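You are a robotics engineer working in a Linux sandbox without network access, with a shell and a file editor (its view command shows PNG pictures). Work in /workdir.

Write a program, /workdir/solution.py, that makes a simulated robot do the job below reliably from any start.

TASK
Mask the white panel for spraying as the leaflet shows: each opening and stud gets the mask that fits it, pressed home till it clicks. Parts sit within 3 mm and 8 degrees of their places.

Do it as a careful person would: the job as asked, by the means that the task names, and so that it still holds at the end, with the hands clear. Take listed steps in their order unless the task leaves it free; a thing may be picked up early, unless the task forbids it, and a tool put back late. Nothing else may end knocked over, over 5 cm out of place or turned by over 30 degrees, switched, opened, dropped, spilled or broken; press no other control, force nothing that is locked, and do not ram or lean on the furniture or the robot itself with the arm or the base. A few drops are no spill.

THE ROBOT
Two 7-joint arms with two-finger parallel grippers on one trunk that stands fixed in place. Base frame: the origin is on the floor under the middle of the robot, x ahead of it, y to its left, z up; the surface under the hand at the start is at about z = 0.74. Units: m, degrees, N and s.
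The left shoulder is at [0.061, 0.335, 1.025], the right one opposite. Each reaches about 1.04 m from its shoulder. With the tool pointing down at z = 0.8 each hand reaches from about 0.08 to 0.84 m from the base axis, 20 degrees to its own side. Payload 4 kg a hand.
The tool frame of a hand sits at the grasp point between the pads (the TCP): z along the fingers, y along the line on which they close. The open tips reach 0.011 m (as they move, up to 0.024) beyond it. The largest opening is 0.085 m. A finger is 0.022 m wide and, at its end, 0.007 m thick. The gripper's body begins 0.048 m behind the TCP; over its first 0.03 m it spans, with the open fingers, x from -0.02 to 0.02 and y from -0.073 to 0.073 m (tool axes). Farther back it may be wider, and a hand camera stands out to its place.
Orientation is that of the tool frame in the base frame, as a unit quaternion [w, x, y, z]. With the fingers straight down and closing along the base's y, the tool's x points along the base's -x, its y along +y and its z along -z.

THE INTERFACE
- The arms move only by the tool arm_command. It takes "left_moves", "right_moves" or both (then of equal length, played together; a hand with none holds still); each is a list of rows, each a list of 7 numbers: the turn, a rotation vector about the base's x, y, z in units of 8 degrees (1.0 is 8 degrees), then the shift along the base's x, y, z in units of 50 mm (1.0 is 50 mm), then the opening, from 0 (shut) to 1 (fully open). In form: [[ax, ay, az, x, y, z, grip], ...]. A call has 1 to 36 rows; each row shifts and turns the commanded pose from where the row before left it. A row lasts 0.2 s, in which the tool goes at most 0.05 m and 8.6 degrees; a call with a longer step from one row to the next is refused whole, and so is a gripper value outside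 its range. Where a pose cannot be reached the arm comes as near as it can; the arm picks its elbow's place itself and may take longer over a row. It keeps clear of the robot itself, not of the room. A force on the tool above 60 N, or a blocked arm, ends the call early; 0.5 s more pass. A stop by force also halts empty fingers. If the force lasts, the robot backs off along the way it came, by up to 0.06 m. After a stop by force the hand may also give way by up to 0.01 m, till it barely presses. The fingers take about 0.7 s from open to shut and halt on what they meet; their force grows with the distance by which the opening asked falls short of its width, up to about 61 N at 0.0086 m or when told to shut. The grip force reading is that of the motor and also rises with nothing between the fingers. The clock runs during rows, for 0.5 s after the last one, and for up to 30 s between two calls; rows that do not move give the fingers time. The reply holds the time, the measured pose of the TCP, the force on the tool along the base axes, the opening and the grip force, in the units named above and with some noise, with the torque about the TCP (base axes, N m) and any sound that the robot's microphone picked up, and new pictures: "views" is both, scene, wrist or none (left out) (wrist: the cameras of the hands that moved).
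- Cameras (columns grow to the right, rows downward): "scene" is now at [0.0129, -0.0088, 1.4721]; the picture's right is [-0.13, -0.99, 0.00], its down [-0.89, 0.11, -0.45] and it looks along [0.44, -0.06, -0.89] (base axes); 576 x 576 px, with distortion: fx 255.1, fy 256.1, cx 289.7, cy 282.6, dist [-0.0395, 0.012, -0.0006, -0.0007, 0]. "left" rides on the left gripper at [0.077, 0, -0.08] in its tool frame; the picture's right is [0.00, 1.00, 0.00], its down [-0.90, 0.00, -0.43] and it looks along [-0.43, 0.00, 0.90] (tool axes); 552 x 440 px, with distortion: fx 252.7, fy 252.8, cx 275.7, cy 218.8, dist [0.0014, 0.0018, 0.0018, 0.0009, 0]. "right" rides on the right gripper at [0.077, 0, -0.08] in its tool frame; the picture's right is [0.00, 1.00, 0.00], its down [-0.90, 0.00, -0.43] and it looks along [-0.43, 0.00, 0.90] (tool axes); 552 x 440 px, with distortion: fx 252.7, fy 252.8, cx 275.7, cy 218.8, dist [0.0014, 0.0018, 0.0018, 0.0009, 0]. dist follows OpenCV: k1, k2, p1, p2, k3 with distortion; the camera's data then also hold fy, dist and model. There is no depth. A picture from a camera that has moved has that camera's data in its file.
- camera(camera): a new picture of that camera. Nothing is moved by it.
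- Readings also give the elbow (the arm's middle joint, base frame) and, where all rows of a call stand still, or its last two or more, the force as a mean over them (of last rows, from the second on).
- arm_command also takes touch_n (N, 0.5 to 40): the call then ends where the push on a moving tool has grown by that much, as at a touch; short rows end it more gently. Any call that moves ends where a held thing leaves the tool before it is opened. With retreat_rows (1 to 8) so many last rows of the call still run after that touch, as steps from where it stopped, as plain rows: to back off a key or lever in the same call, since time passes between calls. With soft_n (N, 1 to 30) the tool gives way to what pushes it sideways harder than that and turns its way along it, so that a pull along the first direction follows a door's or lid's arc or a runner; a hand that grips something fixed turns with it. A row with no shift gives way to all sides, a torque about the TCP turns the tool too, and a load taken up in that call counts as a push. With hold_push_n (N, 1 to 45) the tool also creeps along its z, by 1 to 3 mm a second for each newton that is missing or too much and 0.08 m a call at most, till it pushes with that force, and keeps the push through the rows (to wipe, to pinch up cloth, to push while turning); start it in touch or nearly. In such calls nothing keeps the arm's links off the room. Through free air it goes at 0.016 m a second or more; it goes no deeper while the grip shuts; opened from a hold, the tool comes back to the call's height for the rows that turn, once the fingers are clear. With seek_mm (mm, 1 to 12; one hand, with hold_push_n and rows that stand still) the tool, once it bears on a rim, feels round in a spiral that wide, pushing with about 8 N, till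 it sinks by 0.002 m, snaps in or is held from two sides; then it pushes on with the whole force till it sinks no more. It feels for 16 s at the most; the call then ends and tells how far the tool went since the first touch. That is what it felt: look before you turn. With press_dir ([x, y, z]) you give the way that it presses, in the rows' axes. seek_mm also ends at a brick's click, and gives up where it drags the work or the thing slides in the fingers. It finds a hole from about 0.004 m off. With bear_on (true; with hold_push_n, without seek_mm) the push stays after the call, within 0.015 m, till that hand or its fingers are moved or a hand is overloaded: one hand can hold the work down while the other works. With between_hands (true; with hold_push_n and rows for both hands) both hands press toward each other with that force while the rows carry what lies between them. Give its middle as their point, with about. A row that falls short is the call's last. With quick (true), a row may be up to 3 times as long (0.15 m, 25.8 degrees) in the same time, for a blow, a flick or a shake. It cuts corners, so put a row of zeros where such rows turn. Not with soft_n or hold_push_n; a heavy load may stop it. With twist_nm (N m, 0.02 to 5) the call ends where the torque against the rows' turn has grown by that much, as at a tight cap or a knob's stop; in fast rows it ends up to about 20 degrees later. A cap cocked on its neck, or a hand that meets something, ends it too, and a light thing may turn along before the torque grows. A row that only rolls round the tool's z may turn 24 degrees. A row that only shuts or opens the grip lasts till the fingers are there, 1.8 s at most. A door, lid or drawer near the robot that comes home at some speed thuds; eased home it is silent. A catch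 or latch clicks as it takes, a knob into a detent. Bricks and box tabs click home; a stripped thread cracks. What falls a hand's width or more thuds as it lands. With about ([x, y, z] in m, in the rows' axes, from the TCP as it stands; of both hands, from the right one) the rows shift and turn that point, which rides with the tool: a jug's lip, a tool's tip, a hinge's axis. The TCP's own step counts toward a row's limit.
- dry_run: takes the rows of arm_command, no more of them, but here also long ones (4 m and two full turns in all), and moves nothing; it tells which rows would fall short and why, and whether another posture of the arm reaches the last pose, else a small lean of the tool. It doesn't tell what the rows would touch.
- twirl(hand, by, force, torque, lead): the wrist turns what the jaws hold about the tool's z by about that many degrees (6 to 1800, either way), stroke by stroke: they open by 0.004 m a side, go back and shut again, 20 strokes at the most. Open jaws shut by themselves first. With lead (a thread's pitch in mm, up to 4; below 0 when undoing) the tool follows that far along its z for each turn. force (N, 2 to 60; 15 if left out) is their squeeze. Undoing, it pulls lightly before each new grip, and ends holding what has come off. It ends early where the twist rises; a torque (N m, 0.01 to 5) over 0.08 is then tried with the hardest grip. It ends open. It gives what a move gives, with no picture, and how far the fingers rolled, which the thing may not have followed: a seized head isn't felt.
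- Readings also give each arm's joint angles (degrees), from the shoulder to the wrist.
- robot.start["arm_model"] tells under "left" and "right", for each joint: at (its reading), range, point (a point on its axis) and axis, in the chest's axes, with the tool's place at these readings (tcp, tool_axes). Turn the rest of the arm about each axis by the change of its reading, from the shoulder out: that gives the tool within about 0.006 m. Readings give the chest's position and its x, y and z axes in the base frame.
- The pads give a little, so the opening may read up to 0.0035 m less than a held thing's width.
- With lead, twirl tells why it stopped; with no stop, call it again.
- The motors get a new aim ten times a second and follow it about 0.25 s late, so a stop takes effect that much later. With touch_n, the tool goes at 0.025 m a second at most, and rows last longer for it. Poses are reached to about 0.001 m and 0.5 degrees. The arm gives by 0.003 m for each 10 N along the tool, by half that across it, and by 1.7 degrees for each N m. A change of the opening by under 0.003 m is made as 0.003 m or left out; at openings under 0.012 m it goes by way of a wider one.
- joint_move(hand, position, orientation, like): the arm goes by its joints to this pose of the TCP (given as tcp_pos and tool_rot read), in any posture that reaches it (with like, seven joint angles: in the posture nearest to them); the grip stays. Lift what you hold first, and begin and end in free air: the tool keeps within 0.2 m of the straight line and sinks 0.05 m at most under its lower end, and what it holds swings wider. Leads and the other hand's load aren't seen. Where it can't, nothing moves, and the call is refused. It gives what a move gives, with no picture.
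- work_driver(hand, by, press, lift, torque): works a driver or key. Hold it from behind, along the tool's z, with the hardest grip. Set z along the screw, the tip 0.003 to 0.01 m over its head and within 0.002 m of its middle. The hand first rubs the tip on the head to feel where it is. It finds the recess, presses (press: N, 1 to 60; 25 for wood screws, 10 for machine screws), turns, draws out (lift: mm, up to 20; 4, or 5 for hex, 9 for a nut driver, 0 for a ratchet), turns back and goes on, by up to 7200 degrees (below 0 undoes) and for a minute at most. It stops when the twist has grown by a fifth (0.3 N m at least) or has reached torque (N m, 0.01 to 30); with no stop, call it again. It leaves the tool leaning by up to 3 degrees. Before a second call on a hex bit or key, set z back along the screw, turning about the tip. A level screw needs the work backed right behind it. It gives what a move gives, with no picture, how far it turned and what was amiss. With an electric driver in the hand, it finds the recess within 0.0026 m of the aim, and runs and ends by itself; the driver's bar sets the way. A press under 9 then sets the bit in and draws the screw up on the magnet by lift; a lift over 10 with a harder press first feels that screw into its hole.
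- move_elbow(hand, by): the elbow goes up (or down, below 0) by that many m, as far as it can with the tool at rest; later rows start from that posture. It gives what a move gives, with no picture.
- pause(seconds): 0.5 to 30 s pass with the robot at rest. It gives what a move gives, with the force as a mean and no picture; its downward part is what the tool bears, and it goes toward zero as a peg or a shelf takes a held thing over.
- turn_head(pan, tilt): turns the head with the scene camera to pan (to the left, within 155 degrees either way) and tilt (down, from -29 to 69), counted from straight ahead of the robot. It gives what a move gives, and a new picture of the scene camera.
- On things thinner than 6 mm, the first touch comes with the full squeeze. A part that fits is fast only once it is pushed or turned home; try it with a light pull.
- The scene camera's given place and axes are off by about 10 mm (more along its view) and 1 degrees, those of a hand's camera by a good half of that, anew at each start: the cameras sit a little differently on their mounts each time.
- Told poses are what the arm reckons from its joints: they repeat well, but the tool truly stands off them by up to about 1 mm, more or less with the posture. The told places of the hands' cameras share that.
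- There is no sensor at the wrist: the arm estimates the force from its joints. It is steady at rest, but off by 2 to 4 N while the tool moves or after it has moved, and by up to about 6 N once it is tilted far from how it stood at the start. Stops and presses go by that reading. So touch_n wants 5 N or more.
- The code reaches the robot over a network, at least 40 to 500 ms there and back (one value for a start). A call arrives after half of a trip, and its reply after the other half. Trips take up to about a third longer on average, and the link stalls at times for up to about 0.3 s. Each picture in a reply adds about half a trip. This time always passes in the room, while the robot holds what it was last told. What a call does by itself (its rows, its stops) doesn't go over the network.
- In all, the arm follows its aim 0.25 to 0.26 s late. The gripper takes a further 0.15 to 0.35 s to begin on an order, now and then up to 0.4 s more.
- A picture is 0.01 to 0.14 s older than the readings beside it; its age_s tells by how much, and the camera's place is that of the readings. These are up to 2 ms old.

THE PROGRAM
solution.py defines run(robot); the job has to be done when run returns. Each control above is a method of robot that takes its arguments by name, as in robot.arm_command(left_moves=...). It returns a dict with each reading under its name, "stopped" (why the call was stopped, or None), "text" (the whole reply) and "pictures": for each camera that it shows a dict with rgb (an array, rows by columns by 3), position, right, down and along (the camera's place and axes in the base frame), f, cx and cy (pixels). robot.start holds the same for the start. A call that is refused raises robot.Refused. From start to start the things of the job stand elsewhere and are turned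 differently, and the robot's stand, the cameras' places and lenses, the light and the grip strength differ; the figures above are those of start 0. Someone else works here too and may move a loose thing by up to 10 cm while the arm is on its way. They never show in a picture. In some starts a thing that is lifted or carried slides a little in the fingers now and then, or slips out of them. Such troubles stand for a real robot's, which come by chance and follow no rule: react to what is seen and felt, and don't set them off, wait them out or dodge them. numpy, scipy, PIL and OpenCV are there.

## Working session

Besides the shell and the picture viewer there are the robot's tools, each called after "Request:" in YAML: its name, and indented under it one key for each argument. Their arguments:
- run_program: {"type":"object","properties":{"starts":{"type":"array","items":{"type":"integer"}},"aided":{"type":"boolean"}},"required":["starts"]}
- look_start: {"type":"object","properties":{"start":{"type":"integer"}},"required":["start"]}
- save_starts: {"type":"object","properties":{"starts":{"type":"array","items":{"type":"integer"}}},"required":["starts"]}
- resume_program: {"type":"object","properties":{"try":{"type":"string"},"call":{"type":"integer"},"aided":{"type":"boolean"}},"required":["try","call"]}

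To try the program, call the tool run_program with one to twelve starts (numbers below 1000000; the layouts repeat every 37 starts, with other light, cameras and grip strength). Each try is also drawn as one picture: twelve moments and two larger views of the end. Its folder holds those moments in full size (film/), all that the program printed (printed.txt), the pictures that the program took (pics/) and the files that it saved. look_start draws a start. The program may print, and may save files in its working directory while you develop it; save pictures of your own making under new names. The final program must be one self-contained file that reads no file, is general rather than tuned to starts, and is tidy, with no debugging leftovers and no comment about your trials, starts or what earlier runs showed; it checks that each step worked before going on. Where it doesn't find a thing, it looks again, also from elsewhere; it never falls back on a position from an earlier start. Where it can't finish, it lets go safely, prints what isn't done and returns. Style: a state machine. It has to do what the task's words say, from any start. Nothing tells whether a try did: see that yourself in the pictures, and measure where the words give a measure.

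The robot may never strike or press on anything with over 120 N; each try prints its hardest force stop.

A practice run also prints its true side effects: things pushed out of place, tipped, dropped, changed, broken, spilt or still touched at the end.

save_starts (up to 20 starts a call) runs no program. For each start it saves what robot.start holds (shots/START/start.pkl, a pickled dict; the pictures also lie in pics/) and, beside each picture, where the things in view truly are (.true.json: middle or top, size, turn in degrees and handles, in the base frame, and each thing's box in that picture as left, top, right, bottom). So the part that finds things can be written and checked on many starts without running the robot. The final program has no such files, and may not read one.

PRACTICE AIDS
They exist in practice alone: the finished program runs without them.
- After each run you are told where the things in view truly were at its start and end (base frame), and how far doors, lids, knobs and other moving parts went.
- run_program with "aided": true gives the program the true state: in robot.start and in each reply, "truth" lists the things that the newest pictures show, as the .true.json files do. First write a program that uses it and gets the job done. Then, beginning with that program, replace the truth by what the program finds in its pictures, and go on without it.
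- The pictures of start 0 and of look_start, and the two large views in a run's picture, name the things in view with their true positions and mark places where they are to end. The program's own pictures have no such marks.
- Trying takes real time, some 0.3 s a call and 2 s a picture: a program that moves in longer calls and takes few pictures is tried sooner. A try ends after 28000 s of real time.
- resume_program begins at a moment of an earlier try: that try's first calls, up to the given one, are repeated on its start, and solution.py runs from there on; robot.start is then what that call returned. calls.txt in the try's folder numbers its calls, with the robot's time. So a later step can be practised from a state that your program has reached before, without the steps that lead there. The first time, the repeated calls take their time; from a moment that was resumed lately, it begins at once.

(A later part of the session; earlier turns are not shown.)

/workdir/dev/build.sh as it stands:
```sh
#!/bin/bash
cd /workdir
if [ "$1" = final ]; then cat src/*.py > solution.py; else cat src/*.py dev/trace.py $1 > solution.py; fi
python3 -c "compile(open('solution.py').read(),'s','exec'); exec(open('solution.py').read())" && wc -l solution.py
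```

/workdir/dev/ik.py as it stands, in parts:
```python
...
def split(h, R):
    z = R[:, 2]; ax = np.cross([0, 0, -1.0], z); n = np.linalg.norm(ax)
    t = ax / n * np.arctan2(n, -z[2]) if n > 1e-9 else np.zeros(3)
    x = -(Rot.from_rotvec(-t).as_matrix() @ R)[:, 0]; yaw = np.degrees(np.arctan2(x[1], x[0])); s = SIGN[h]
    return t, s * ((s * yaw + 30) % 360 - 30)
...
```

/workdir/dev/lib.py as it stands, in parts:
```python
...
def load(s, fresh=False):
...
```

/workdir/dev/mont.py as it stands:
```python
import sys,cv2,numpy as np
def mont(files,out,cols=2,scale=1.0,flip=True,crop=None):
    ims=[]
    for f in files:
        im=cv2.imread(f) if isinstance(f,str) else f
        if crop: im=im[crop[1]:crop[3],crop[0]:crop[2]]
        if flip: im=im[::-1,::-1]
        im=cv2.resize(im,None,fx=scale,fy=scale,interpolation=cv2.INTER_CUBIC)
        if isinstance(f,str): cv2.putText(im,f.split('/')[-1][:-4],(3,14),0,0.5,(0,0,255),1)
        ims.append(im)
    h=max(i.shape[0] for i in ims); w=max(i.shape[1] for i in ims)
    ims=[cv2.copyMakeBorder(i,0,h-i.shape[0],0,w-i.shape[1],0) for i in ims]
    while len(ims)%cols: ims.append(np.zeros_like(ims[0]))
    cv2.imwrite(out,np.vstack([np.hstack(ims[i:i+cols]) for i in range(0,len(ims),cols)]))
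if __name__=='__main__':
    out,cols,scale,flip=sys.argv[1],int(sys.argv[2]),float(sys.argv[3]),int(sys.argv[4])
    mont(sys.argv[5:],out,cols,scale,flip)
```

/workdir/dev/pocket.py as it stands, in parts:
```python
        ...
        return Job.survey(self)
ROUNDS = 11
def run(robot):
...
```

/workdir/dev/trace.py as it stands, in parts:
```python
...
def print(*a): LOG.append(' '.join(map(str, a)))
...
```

View /workdir/runs/047_start29/film.png

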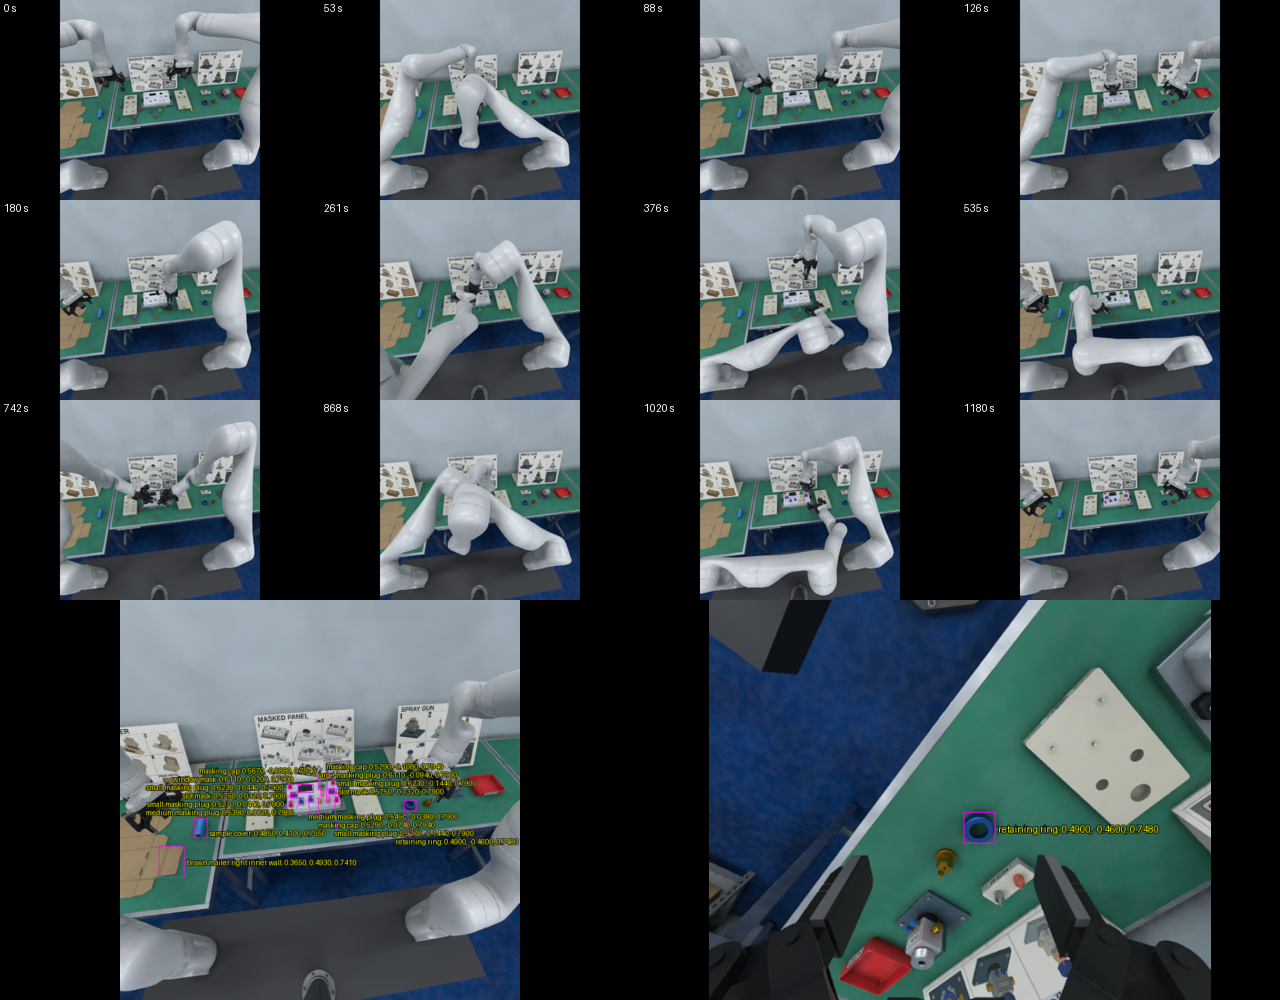

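Request:
run_program:
  starts: [31,32,33,34,35,36]

```text
start 31: the program ran to its end; ended at 1158 s after 522 calls; force stops 0; side effects: none; picture: runs/048_start31/film.png
truly, at the start (base frame, m): window mask middle [0.641, 0.319, 0.755], turned 52.0 degrees; slot mask middle [0.485, 0.195, 0.751], turned -84.0 degrees; slot mask middle [0.658, 0.145, 0.755], turned 169.0 degrees; large masking plug middle [0.74, -0.282, 0.757], turned -26.0 degrees; medium masking plug middle [0.475, -0.165, 0.749], turned -104.0 degrees; medium masking plug middle [0.586, -0.297, 0.749], turned 155.0 degrees; masking cap middle [0.551, -0.226, 0.76], turned -46.0 degrees; masking cap middle [0.642, -0.207, 0.76], turned -18.0 degrees; masking cap middle [0.452, -0.313, 0.746], turned 116.0 degrees; small masking plug middle [0.516, 0.004, 0.747], turned 62.0 degrees; small masking plug middle [0.445, 0.26, 0.747], turned 32.0 degrees; small masking plug middle [0.537, 0.069, 0.747], turned 132.0 degrees; small masking plug middle [0.444, 0.025, 0.747], turned 111.0 degrees; retaining ring middle [0.54, -0.41, 0.748], turned 90.0 degrees; clogged nozzle middle [0.65, -0.437, 0.762], turned 90.0 degrees; air cap middle [0.54, -0.49, 0.758], turned -90.0 degrees
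truly, at the end (base frame, m): window mask middle [0.661, 0.03, 0.79], turned 90.0 degrees; slot mask middle [0.625, -0.082, 0.79], turned -91.0 degrees; slot mask middle [0.625, 0.082, 0.79], turned 90.0 degrees; large masking plug middle [0.661, -0.044, 0.79], turned -114.0 degrees; medium masking plug middle [0.595, 0.012, 0.79], turned -151.0 degrees; medium masking plug middle [0.589, 0.052, 0.79], turned 96.0 degrees; masking cap middle [0.617, -0.038, 0.794], turned -148.0 degrees; masking cap middle [0.579, -0.024, 0.794], turned 12.0 degrees; masking cap middle [0.579, -0.058, 0.794], turned -172.0 degrees; small masking plug middle [0.577, -0.094, 0.79], turned -96.0 degrees; small masking plug middle [0.577, 0.094, 0.79], turned 156.0 degrees; small masking plug middle [0.673, 0.094, 0.79], turned -165.0 degrees; small masking plug middle [0.673, -0.094, 0.79], turned 159.0 degrees; sample cover middle [0.535, 0.46, 0.755], turned 0.0 degrees; retaining ring middle [0.54, -0.41, 0.748], turned 90.0 degrees; brown mailer right inner wall middle [0.415, 0.543, 0.741], turned to 0.0 degrees (shut 90.0, open 0.0)
truly, parts that move: brown mailer right inner wall turns from 90 (shut) to 0 (open) degrees: 0 at the start, 0 to 0 on the way, 0 at the end; brown mailer right wall top turns from 90 (shut) to 0 (open) degrees: 0 at the start, 0 to 0 on the way, 0 at the end; brown mailer right lid wing turns from 90 (shut) to 0 (open) degrees: 0 at the start, 0 to 0 on the way, 0 at the end
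pick: the small plug is not where it was

start 32: the program ran to its end; ended at 1483 s after 696 calls; force stops 0; side effects: none; picture: runs/048_start32/film.png
truly, at the start (base frame, m): window mask middle [0.609, 0.261, 0.758], turned 37.0 degrees; slot mask middle [0.532, 0.285, 0.748], turned -146.0 degrees; slot mask middle [0.726, 0.251, 0.748], turned 109.0 degrees; large masking plug middle [0.681, -0.197, 0.757], turned -66.0 degrees; medium masking plug middle [0.728, -0.389, 0.749], turned 165.0 degrees; medium masking plug middle [0.504, -0.18, 0.749], turned 107.0 degrees; masking cap middle [0.487, -0.347, 0.746], turned -148.0 degrees; masking cap middle [0.668, -0.278, 0.755], turned -178.0 degrees; masking cap middle [0.514, -0.017, 0.746], turned -116.0 degrees; small masking plug middle [0.465, 0.219, 0.747], turned -169.0 degrees; small masking plug middle [0.465, -0.127, 0.747], turned -23.0 degrees; small masking plug middle [0.458, -0.021, 0.747], turned -82.0 degrees; small masking plug middle [0.696, 0.099, 0.747], turned 33.0 degrees; sample cover middle [0.535, 0.41, 0.755], turned 0.0 degrees
truly, at the end (base frame, m): window mask middle [0.661, -0.02, 0.79], turned -89.0 degrees; slot mask middle [0.625, 0.032, 0.79], turned -90.0 degrees; slot mask middle [0.625, -0.132, 0.79], turned -90.0 degrees; large masking plug middle [0.661, -0.094, 0.79], turned 82.0 degrees; medium masking plug middle [0.595, -0.038, 0.79], turned -136.0 degrees; medium masking plug middle [0.589, 0.002, 0.79], turned 18.0 degrees; masking cap middle [0.579, -0.108, 0.794], turned 170.0 degrees; masking cap middle [0.617, -0.088, 0.794], turned 165.0 degrees; masking cap middle [0.579, -0.074, 0.794], turned -36.0 degrees; small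 masking plug middle [0.673, -0.144, 0.79], turned 154.0 degrees; small masking plug middle [0.673, 0.044, 0.79], turned -148.0 degrees; small masking plug middle [0.577, 0.044, 0.79], turned -153.0 degrees; small masking plug middle [0.577, -0.144, 0.79], turned 164.0 degrees; brown mailer right inner wall middle [0.415, 0.493, 0.741], turned to 0.0 degrees (shut 90.0, open 0.0); sample cover middle [0.535, 0.41, 0.755], turned 0.0 degrees; brown mailer right wall top middle [0.415, 0.525, 0.741], turned to 0.0 degrees (shut 90.0, open 0.0)
truly, parts that move: brown mailer right inner wall turns from 90 (shut) to 0 (open) degrees: 0 at the start, 0 to 0 on the way, 0 at the end; brown mailer right wall top turns from 90 (shut) to 0 (open) degrees: 0 at the start, 0 to 0 on the way, 0 at the end; brown mailer right front ear turns from 90 (shut) to 0 (open) degrees: -0 at the start, -0 to -0 on the way, -0 at the end; brown mailer right lid wing turns from 90 (shut) to 0 (open) degrees: 0 at the start, 0 to 0 on the way, 0 at the end
pick: the slot mask is not where it was
pick: the cap is not where it was
seat: the cap didn't go in
seat: the cap didn't go in

start 33: the program ran to its end; ended at 1597 s after 810 calls; force stops 0; side effects: none; picture: runs/048_start33/film.png
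truly, at the start (base frame, m): window mask middle [0.566, 0.349, 0.755], turned -2.0 degrees; slot mask middle [0.595, 0.116, 0.748], turned -99.0 degrees; slot mask middle [0.757, 0.302, 0.748], turned -156.0 degrees; large masking plug middle [0.61, 0.044, 0.757], turned 177.0 degrees; medium masking plug middle [0.823, 0.122, 0.749], turned 27.0 degrees; medium masking plug middle [0.706, -0.321, 0.749], turned 29.0 degrees; masking cap middle [0.563, 0.014, 0.746], turned -49.0 degrees; masking cap middle [0.602, -0.106, 0.746], turned 31.0 degrees; masking cap middle [0.565, -0.243, 0.746], turned -145.0 degrees; small masking plug middle [0.773, 0.22, 0.75], turned -104.0 degrees; small masking plug middle [0.544, 0.1, 0.747], turned -4.0 degrees; small masking plug middle [0.577, -0.066, 0.747], turned 19.0 degrees; small masking plug middle [0.567, 0.167, 0.747], turned 58.0 degrees; sample cover middle [0.635, 0.46, 0.755], turned 0.0 degrees; brown mailer right inner wall middle [0.515, 0.543, 0.741], turned to 0.0 degrees (shut 90.0, open 0.0); brown mailer right wall top middle [0.515, 0.575, 0.741], turned to 0.0 degrees (shut 90.0, open 0.0)
truly, at the end (base frame, m): window mask middle [0.761, 0.03, 0.79], turned -90.0 degrees; slot mask middle [0.725, -0.082, 0.79], turned -90.0 degrees; slot mask middle [0.725, 0.082, 0.79], turned 90.0 degrees; large masking plug middle [0.761, -0.044, 0.79], turned 84.0 degrees; medium masking plug middle [0.695, 0.012, 0.79], turned 102.0 degrees; medium masking plug middle [0.689, 0.052, 0.79], turned 31.0 degrees; masking cap middle [0.679, -0.058, 0.794], turned -16.0 degrees; masking cap middle [0.679, -0.024, 0.794], turned -12.0 degrees; masking cap middle [0.717, -0.038, 0.794], turned -159.0 degrees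; small masking plug middle [0.773, 0.094, 0.79], turned -138.0 degrees; small masking plug middle [0.677, 0.094, 0.79], turned 38.0 degrees; small masking plug middle [0.773, -0.094, 0.79], turned 123.0 degrees; brown mailer right inner wall middle [0.515, 0.543, 0.741], turned to 0.0 degrees (shut 90.0, open 0.0); brown mailer right wall top middle [0.515, 0.575, 0.741], turned to 0.0 degrees (shut 90.0, open 0.0); brown mailer right front ear middle [0.428, 0.614, 0.741], turned to -0.0 degrees (shut 90.0, open 0.0); sample cover middle [0.635, 0.46, 0.755], turned 0.0 degrees
truly, parts that move: brown mailer right inner wall turns from 90 (shut) to 0 (open) degrees: 0 at the start, 0 to 0 on the way, 0 at the end; brown mailer right wall top turns from 90 (shut) to 0 (open) degrees: 0 at the start, 0 to 0 on the way, 0 at the end; brown mailer right front ear turns from 90 (shut) to 0 (open) degrees: -0 at the start, -0 to -0 on the way, -0 at the end; brown mailer right lid wing turns from 90 (shut) to 0 (open) degrees: 0 at the start, 0 to 0 on the way, 0 at the end
hand over: stopped in row 4 (right hand): the held thing left the tool; the commanded pose is now the measured one
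pick: the fingers met something on their way in
seat: the small plug doesn't show between the fingers
hand over: stopped in row 23 (left hand): the held thing left the tool; the commanded pose is now the measured one
pick: the small plug slipped as it was lifted
pick: the small plug slipped as it was lifted
pick: the small plug slipped as it was lifted
pick: the small plug slipped as it was lifted
pick: the small plug slipped as it was lifted
pick: the small plug slipped as it was lifted
pick: the fingers missed the small plug

start 34: the program ran to its end; ended at 1085 s after 526 calls; force stops 0; side effects: none; picture: runs/048_start34/film.png
truly, at the start (base frame, m): window mask middle [0.62, 0.175, 0.762], turned -90.0 degrees; slot mask middle [0.385, 0.252, 0.748], turned 147.0 degrees; slot mask middle [0.593, 0.105, 0.748], turned -97.0 degrees; large masking plug middle [0.423, -0.158, 0.757], turned -131.0 degrees; medium masking plug middle [0.607, -0.198, 0.749], turned 141.0 degrees; medium masking plug middle [0.555, -0.415, 0.749], turned 175.0 degrees; masking cap middle [0.642, -0.348, 0.746], turned -89.0 degrees; masking cap middle [0.514, -0.254, 0.76], turned -36.0 degrees; masking cap middle [0.451, -0.096, 0.746], turned 148.0 degrees; small masking plug middle [0.483, -0.042, 0.747], turned 144.0 degrees; small masking plug middle [0.403, 0.19, 0.747], turned 159.0 degrees; small masking plug middle [0.628, 0.28, 0.747], turned -4.0 degrees; small masking plug middle [0.573, 0.277, 0.747], turned 19.0 degrees; sample cover middle [0.485, 0.41, 0.755], turned 0.0 degrees; leaflet middle [0.769, -0.069, 0.873], turned -91.0 degrees
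truly, at the end (base frame, m): window mask middle [0.611, -0.02, 0.79], turned -90.0 degrees; slot mask middle [0.575, 0.032, 0.79], turned -91.0 degrees; slot mask middle [0.575, -0.132, 0.79], turned -91.0 degrees; large masking plug middle [0.611, -0.094, 0.79], turned 82.0 degrees; medium masking plug middle [0.539, 0.002, 0.79], turned -96.0 degrees; medium masking plug middle [0.545, -0.038, 0.79], turned -152.0 degrees; masking cap middle [0.529, -0.108, 0.794], turned -133.0 degrees; masking cap middle [0.567, -0.088, 0.794], turned -153.0 degrees; masking cap middle [0.529, -0.074, 0.794], turned -145.0 degrees; small masking plug middle [0.623, 0.044, 0.79], turned -107.0 degrees; small masking plug middle [0.527, -0.144, 0.79], turned 152.0 degrees; small masking plug middle [0.623, -0.144, 0.79], turned -32.0 degrees; small masking plug middle [0.527, 0.044, 0.79], turned 148.0 degrees; sample cover middle [0.485, 0.41, 0.755], turned 0.0 degrees; retaining ring middle [0.49, -0.46, 0.748], turned 90.0 degrees; brown mailer right inner wall middle [0.365, 0.493, 0.741], turned to 0.0 degrees (shut 90.0, open 0.0)
truly, parts that move: brown mailer right inner wall turns from 90 (shut) to 0 (open) degrees: 0 at the start, 0 to 0 on the way, 0 at the end; brown mailer right wall top turns from 90 (shut) to 0 (open) degrees: 0 at the start, 0 to 0 on the way, 0 at the end

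start 35: the program ran to its end; ended at 1163 s after 538 calls; force stops 0; side effects: none; picture: runs/048_start35/film.png
truly, at the start (base frame, m): window mask middle [0.765, 0.257, 0.755], turned 115.0 degrees; slot mask middle [0.506, -0.171, 0.748], turned -172.0 degrees; slot mask middle [0.469, 0.196, 0.748], turned 108.0 degrees; large masking plug middle [0.516, -0.039, 0.757], turned 67.0 degrees; medium masking plug middle [0.762, -0.345, 0.749], turned 79.0 degrees; medium masking plug middle [0.582, -0.34, 0.749], turned 166.0 degrees; masking cap middle [0.527, -0.375, 0.746], turned 146.0 degrees; masking cap middle [0.457, -0.348, 0.746], turned -54.0 degrees; masking cap middle [0.752, -0.307, 0.746], turned -50.0 degrees; small masking plug middle [0.62, 0.247, 0.747], turned 52.0 degrees; small masking plug middle [0.572, 0.101, 0.747], turned -61.0 degrees; small masking plug middle [0.509, 0.037, 0.747], turned -122.0 degrees; small masking plug middle [0.453, 0.025, 0.747], turned 152.0 degrees; sample cover middle [0.535, 0.41, 0.755], turned 0.0 degrees; retaining ring middle [0.54, -0.46, 0.748], turned 90.0 degrees; brown mailer right inner wall middle [0.415, 0.493, 0.741], turned to 0.0 degrees (shut 90.0, open 0.0)
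truly, at the end (base frame, m): window mask middle [0.661, -0.02, 0.79], turned 90.0 degrees; slot mask middle [0.625, -0.132, 0.79], turned 91.0 degrees; slot mask middle [0.625, 0.032, 0.79], turned -90.0 degrees; large masking plug middle [0.661, -0.094, 0.79], turned 168.0 degrees; medium masking plug middle [0.595, -0.038, 0.79], turned -58.0 degrees; medium masking plug middle [0.589, 0.002, 0.79], turned -135.0 degrees; masking cap middle [0.579, -0.074, 0.794], turned -165.0 degrees; masking cap middle [0.617, -0.088, 0.794], turned 127.0 degrees; small masking plug middle [0.577, -0.144, 0.79], turned -41.0 degrees; small masking plug middle [0.673, 0.044, 0.79], turned -138.0 degrees; small masking plug middle [0.577, 0.044, 0.79], turned -147.0 degrees; small masking plug middle [0.673, -0.144, 0.79], turned 81.0 degrees; brown mailer right inner wall middle [0.415, 0.493, 0.741], turned to 0.0 degrees (shut 90.0, open 0.0); sample cover middle [0.535, 0.41, 0.755], turned 0.0 degrees; brown mailer right wall top middle [0.415, 0.525, 0.741], turned to 0.0 degrees (shut 90.0, open 0.0); retaining ring middle [0.54, -0.46, 0.748], turned 90.0 degrees
truly, parts that move: brown mailer right inner wall turns from 90 (shut) to 0 (open) degrees: 0 at the start, 0 to 0 on the way, 0 at the end; brown mailer right wall top turns from 90 (shut) to 0 (open) degrees: 0 at the start, 0 to 0 on the way, 0 at the end; brown mailer right outer wall turns from 90 (shut) to 0 (open) degrees: -0 at the start, -0 to -0 on the way, -0 at the end
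pick: the fingers missed the small plug

start 36: the program ran to its end; ended at 1256 s after 565 calls; force stops 0; side effects: none; picture: runs/048_start36/film.png
truly, at the start (base frame, m): window mask middle [0.385, 0.339, 0.755], turned -176.0 degrees; slot mask middle [0.428, 0.242, 0.748], turned 118.0 degrees; slot mask middle [0.479, 0.236, 0.748], turned 101.0 degrees; large masking plug middle [0.592, 0.0, 0.757], turned 36.0 degrees; medium masking plug middle [0.392, -0.023, 0.749], turned 23.0 degrees; medium masking plug middle [0.444, -0.177, 0.749], turned 139.0 degrees; masking cap middle [0.558, -0.17, 0.746], turned 147.0 degrees; masking cap middle [0.39, 0.183, 0.746], turned -157.0 degrees; masking cap middle [0.413, 0.088, 0.746], turned 11.0 degrees; small masking plug middle [0.492, 0.127, 0.747], turned -87.0 degrees; small masking plug middle [0.459, 0.162, 0.747], turned -104.0 degrees; small masking plug middle [0.687, 0.445, 0.747], turned -7.0 degrees; small masking plug middle [0.666, 0.255, 0.747], turned -118.0 degrees; retaining ring middle [0.49, -0.26, 0.748], turned 90.0 degrees; clogged nozzle middle [0.6, -0.287, 0.762], turned 90.0 degrees; sample cover middle [0.485, 0.61, 0.755], turned 0.0 degrees
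truly, at the end (base frame, m): window mask middle [0.611, 0.18, 0.79], turned 90.0 degrees; slot mask middle [0.575, 0.232, 0.79], turned 90.0 degrees; slot mask middle [0.575, 0.068, 0.79], turned -90.0 degrees; large masking plug middle [0.611, 0.106, 0.79], turned -44.0 degrees; medium masking plug middle [0.539, 0.202, 0.79], turned -103.0 degrees; medium masking plug middle [0.545, 0.162, 0.79], turned 15.0 degrees; masking cap middle [0.529, 0.126, 0.794], turned 83.0 degrees; masking cap middle [0.529, 0.092, 0.794], turned -23.0 degrees; masking cap middle [0.567, 0.112, 0.794], turned 158.0 degrees; small masking plug middle [0.623, 0.244, 0.79], turned -163.0 degrees; small masking plug middle [0.527, 0.056, 0.79], turned 154.0 degrees; small masking plug middle [0.623, 0.056, 0.79], turned -23.0 degrees; small masking plug middle [0.527, 0.244, 0.79], turned -163.0 degrees; air cap middle [0.49, -0.34, 0.758], turned -90.0 degrees; retaining ring middle [0.49, -0.26, 0.748], turned 90.0 degrees; new nozzle middle [0.6, -0.333, 0.762], turned 90.0 degrees
truly, parts that move: brown mailer right inner wall turns from 90 (shut) to 0 (open) degrees: 0 at the start, 0 to 0 on the way, 0 at the end; brown mailer right wall top turns from 90 (shut) to 0 (open) degrees: 0 at the start, 0 to 0 on the way, 0 at the end; brown mailer right back ear turns from 90 (shut) to 0 (open) degrees: 0 at the start, 0 to 0 on the way, 0 at the end
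seat: stopped in row 36 (left hand): the held thing left the tool; the commanded pose is now the measured one
hand over: stopped in row 5 (right hand): the held thing left the tool; the commanded pose is now the measured one
```

```bash
cd /workdir; for s in 33 35; do ls runs/048_start$s/pics/*.png | tail -3; done; python3 - <<'E'
import sys,glob; sys.path.insert(0,'dev')
from mont import mont
fs=[f for s in (33,35) for f in sorted(glob.glob(f'runs/048_start{s}/pics/*.png'))[-2:]]
mont(fs,'/tmp/a.png',2,1.4,True)
E
```

```text
runs/048_start33/pics/862_right.png
runs/048_start33/pics/865_left.png
runs/048_start33/pics/868_right.png
runs/048_start35/pics/586_right.png
runs/048_start35/pics/589_left.png
runs/048_start35/pics/592_right.png
```

View /tmp/a.png

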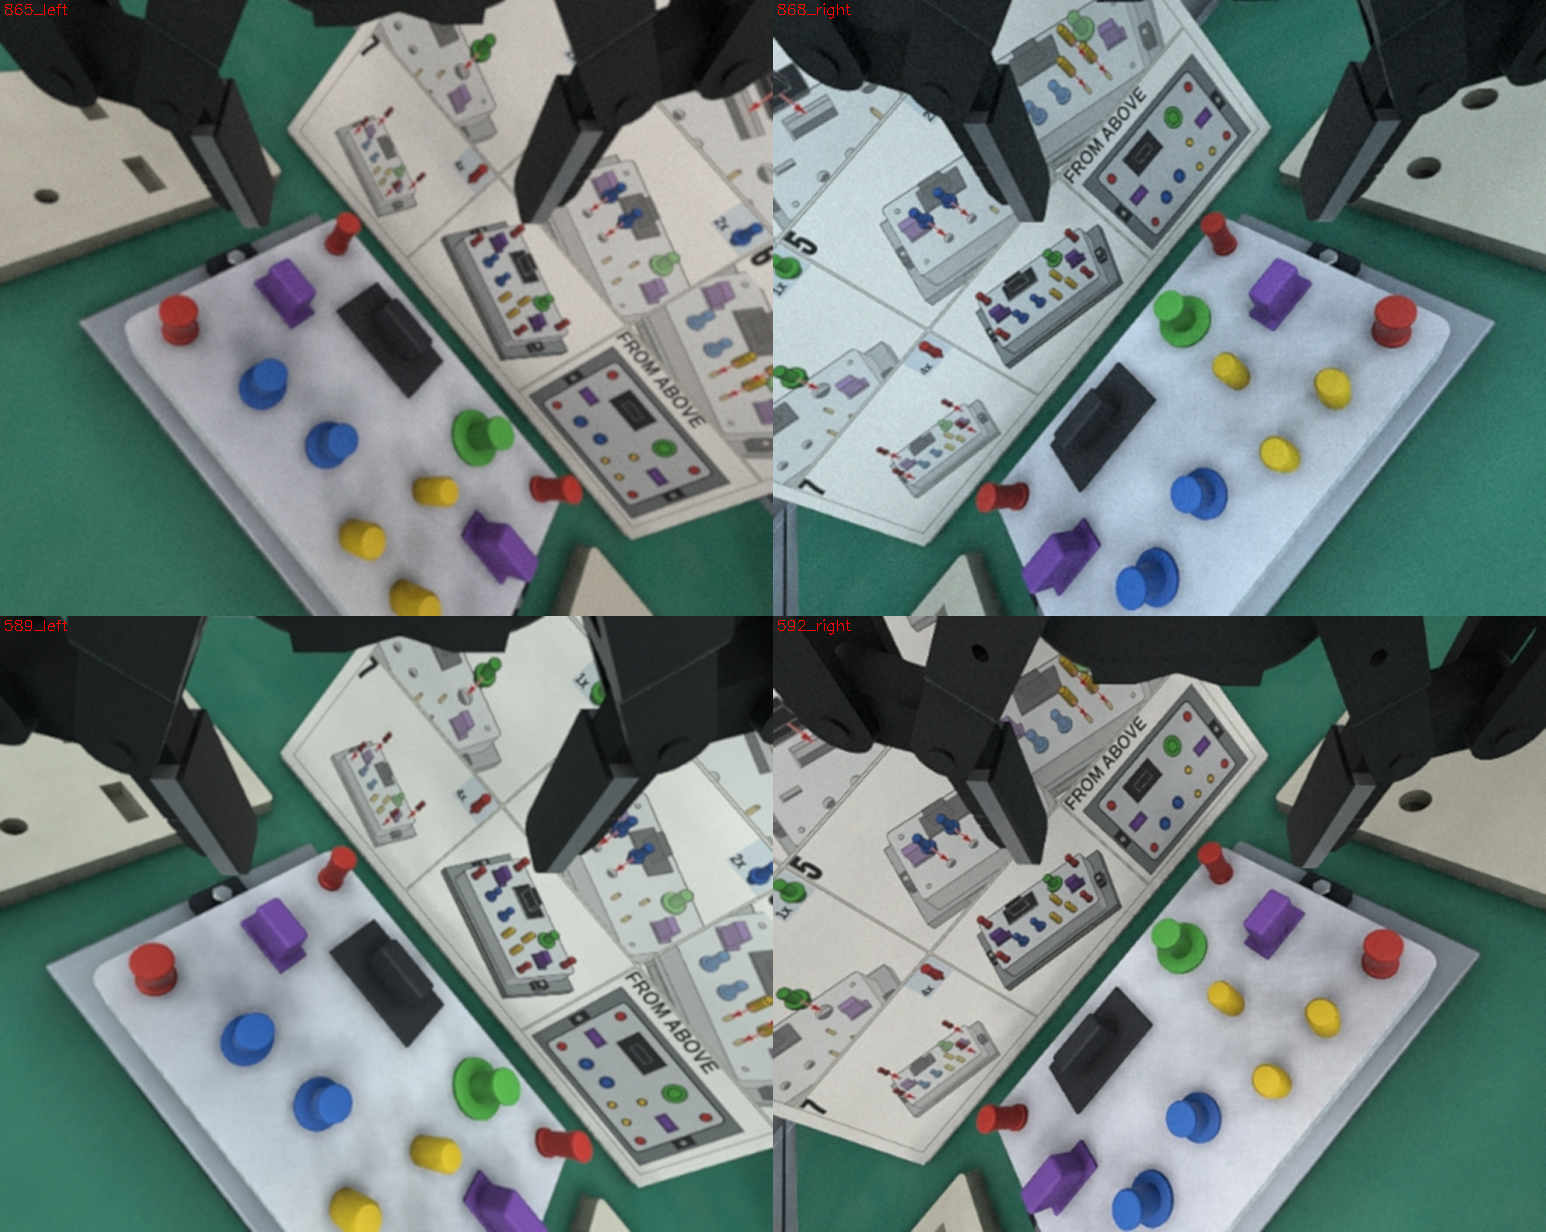

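```bash
cd /workdir; cat dev/picview.py | head -30; python3 - <<'E'
import sys,glob,json; sys.path.insert(0,'dev')
from mont import mont
import numpy as np
fs=[]
for f in sorted(glob.glob('runs/048_start33/pics/*_left.json')):
    j=json.load(open(f)); p=np.array(j['position']); 
    if p[2]<0.95 and abs(p[1]-0.225)<0.12 and p[0]>0.62 and int(f.split('/')[-1][:3])>560: fs.append(f[:-4]+'png'); print(f[-13:],p,j['along'])
mont(fs[:12],'/tmp/a.png',4,1.6,False,(150,130,400,350))
E
```

```text
import sys; sys.path.insert(0,'/workdir/dev')
from lib import *
def picview(run, name):
    d=json.load(open(f'/workdir/runs/{run}/pics/{name}.json')); d['rgb']=cv2.imread(f'/workdir/runs/{run}/pics/{name}.png')[...,::-1].copy()
    return View(d, Hand('left',START), [])
def names(run):
    return sorted((os.path.basename(p)[:-4] for p in glob.glob(f'/workdir/runs/{run}/pics/*.png') if 'scene' not in p), key=lambda n:int(n.split('_')[0]))
573_left.json [0.651  0.2014 0.914 ] [-0.1853, -0.3611, -0.9139]
582_left.json [0.6251 0.1247 0.8737] [0.0044, -0.8724, -0.4887]
610_left.json [0.8475 0.26   0.9232] [-0.4349, -0.2204, -0.8731]
641_left.json [0.8473 0.2575 0.9239] [-0.4313, -0.223, -0.8742]
671_left.json [0.8465 0.2547 0.9242] [-0.4316, -0.2179, -0.8753]
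701_left.json [0.8479 0.2529 0.9242] [-0.4313, -0.2229, -0.8742]
729_left.json [0.8471 0.2526 0.9245] [-0.4301, -0.2216, -0.8752]
759_left.json [0.8475 0.2545 0.9251] [-0.4296, -0.221, -0.8756]
788_left.json [0.8471 0.2522 0.925 ] [-0.4289, -0.2203, -0.8761]
816_left.json [0.6973 0.1289 0.9079] [0.3865, 0.4706, -0.7932]
```

View /tmp/a.png

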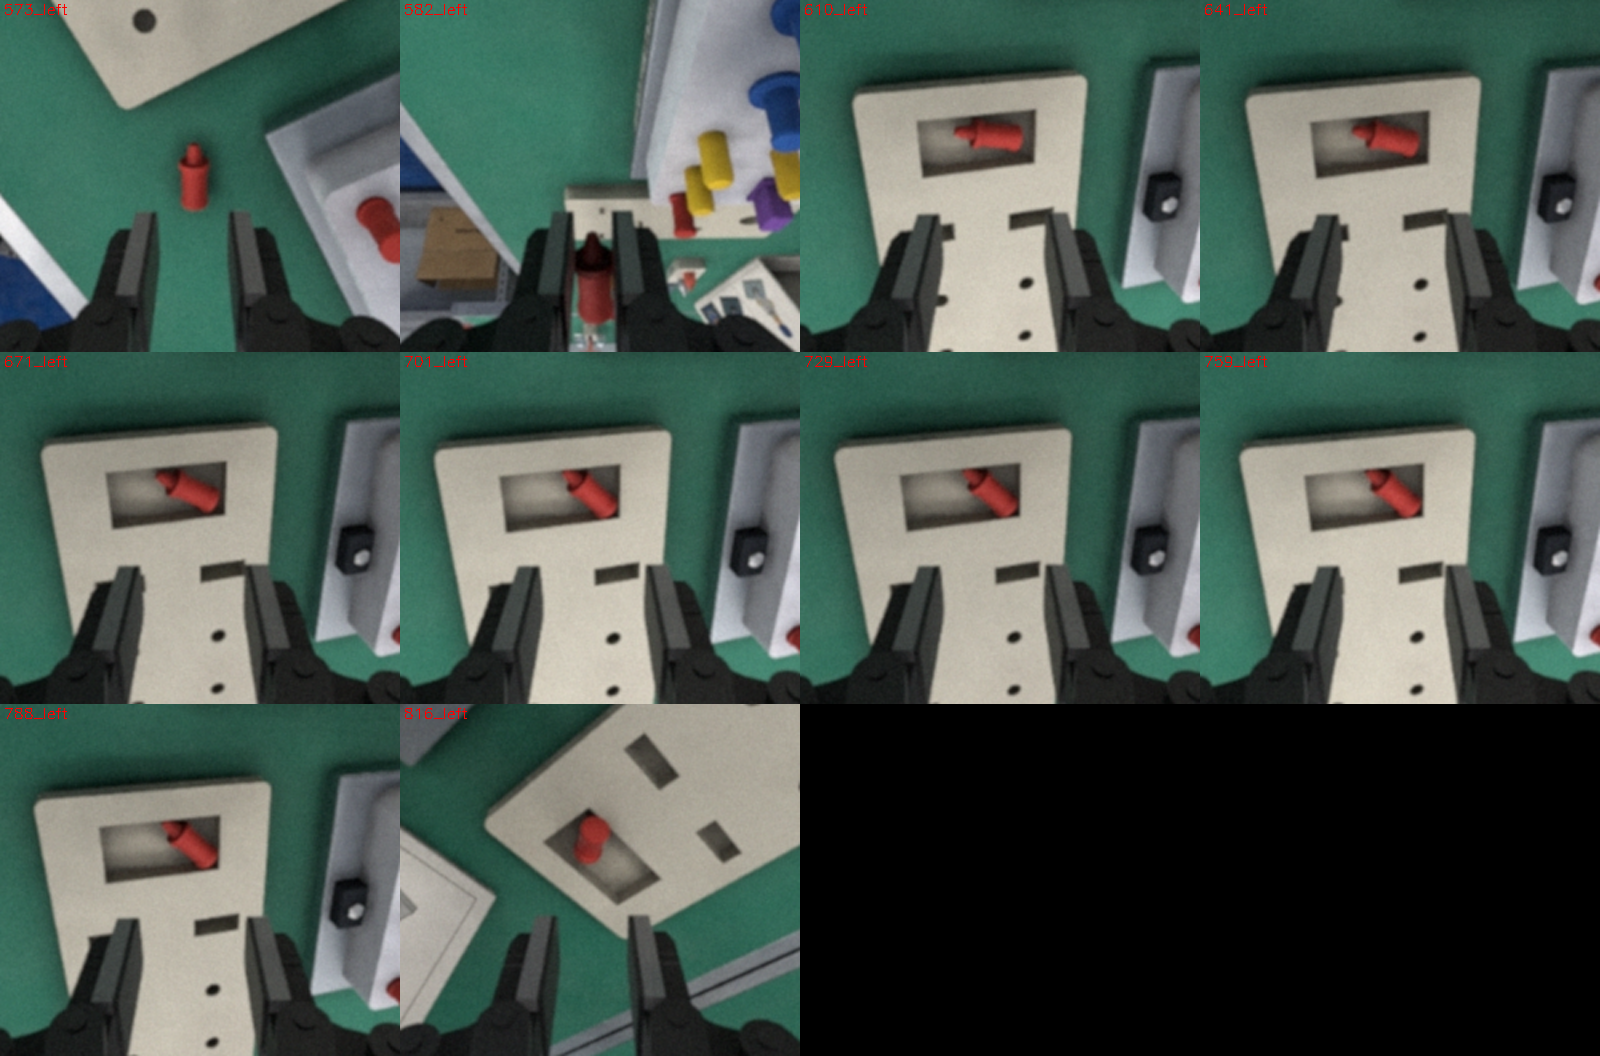

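```bash
cd /workdir; sed -i 's/^ROUNDS = 11/ROUNDS = 1/' dev/pocket.py; dev/build.sh dev/pocket.py
```

```text
2372 solution.py
```

Request:
run_program:
  starts: [33]
  aided: true

```text
start 33: the program ran to its end; ended at 96 s after 37 calls; force stops 0; side effects: none; picture: runs/049_start33/film.png
truly, at the start (base frame, m): window mask middle [0.566, 0.349, 0.755], turned -2.0 degrees; slot mask middle [0.595, 0.116, 0.748], turned -99.0 degrees; slot mask middle [0.757, 0.302, 0.748], turned -156.0 degrees; large masking plug middle [0.61, 0.044, 0.757], turned 177.0 degrees; medium masking plug middle [0.823, 0.122, 0.749], turned 27.0 degrees; medium masking plug middle [0.706, -0.321, 0.749], turned 29.0 degrees; masking cap middle [0.563, 0.014, 0.746], turned -49.0 degrees; masking cap middle [0.602, -0.106, 0.746], turned 31.0 degrees; masking cap middle [0.565, -0.243, 0.746], turned -145.0 degrees; small masking plug middle [0.773, 0.22, 0.75], turned -104.0 degrees; small masking plug middle [0.544, 0.1, 0.747], turned -4.0 degrees; small masking plug middle [0.577, -0.066, 0.747], turned 19.0 degrees; small masking plug middle [0.567, 0.167, 0.747], turned 58.0 degrees; sample cover middle [0.635, 0.46, 0.755], turned 0.0 degrees; brown mailer right inner wall middle [0.515, 0.543, 0.741], turned to 0.0 degrees (shut 90.0, open 0.0); brown mailer right wall top middle [0.515, 0.575, 0.741], turned to 0.0 degrees (shut 90.0, open 0.0)
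truly, at the end (base frame, m): window mask middle [0.566, 0.349, 0.755], turned -2.0 degrees; slot mask middle [0.595, 0.116, 0.748], turned -99.0 degrees; slot mask middle [0.757, 0.302, 0.748], turned -156.0 degrees; large masking plug middle [0.61, 0.044, 0.757], turned 177.0 degrees; medium masking plug middle [0.823, 0.122, 0.749], turned 27.0 degrees; medium masking plug middle [0.706, -0.321, 0.749], turned 29.0 degrees; masking cap middle [0.563, 0.014, 0.746], turned -49.0 degrees; masking cap middle [0.602, -0.106, 0.746], turned 31.0 degrees; masking cap middle [0.565, -0.243, 0.746], turned -145.0 degrees; small masking plug middle [0.612, -0.007, 0.747], turned 89.0 degrees; small masking plug middle [0.544, 0.1, 0.747], turned -4.0 degrees; small masking plug middle [0.577, -0.066, 0.747], turned 19.0 degrees; small masking plug middle [0.567, 0.167, 0.747], turned 58.0 degrees; brown mailer right inner wall middle [0.515, 0.543, 0.741], turned to 0.0 degrees (shut 90.0, open 0.0); brown mailer right wall top middle [0.515, 0.575, 0.741], turned to 0.0 degrees (shut 90.0, open 0.0); brown mailer right front ear middle [0.428, 0.614, 0.741], turned to -0.0 degrees (shut 90.0, open 0.0)
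truly, parts that move: brown mailer right inner wall turns from 90 (shut) to 0 (open) degrees: 0 at the start, 0 to 0 on the way, 0 at the end; brown mailer right wall top turns from 90 (shut) to 0 (open) degrees: 0 at the start, 0 to 0 on the way, 0 at the end; brown mailer right front ear turns from 90 (shut) to 0 (open) degrees: -0 at the start, -0 to -0 on the way, -0 at the end
```

```bash
cd /workdir; cut -c1-140 runs/049_start33/log.txt | head -20; sed -n 17,30p runs/049_start33/calls.txt
```

```text
[0 0s] LOCATE 
    UNFLIP left [  54.  -12.   65.  123.   12.   63. -174.]
    JOINT_MOVE left
    found b0.92 p0.89 p0.87 g0.95 b0.88 b0.85 y0.87 y0.86 y0.87 r0.83 r0.84 r0.85 r0.81 panel [725.2  -0.7]
ROUND 1 [ 47 220  10] [-0.2 -1.  -0. ]
   sink 0.012 move True
[24 50s] PICK red [ 47 220  10] tilt 92 left cost 4.6 lean 14 pitch 105 w 24 gap 4.0 MOVE 
    reg 231 [ 1.9 -0.4 -0.3 -1.6 -0.6  0.1]
    fit 0.86 d [-0.2  0.  -0. ] 0.5deg terr [-0.5 -0.9 -0.4] -0
   LIFTED 26.0 19.2
[32 79s] SET_DOWN left open 26.0 pitch 105
[36 89s] FINISH 
not done: 1 x window mask
not done: 2 x slot mask
not done: 1 x large plug
not done: 2 x medium plug
not done: 3 x cap
not done: 4 x small plug
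17 38.5 s camera
18 41.7 s arm_command
19 41.9 s camera
20 42.1 s camera
21 46.3 s arm_command
22 46.5 s camera
23 49.8 s arm_command
24 50.0 s camera
25 68.0 s arm_command
26 68.2 s camera
27 70.0 s arm_command
28 71.2 s arm_command
29 72.5 s arm_command
30 75.2 s arm_command
```

```bash
cd /workdir && dev/build.sh final && cmp solution.py dev/final_v2.py && echo SAME && wc -l solution.py && grep -n "open(\|pickle\|truth\|imwrite\|np.save" solution.py | head
```

```text
2177 solution.py
SAME
2177 solution.py
```

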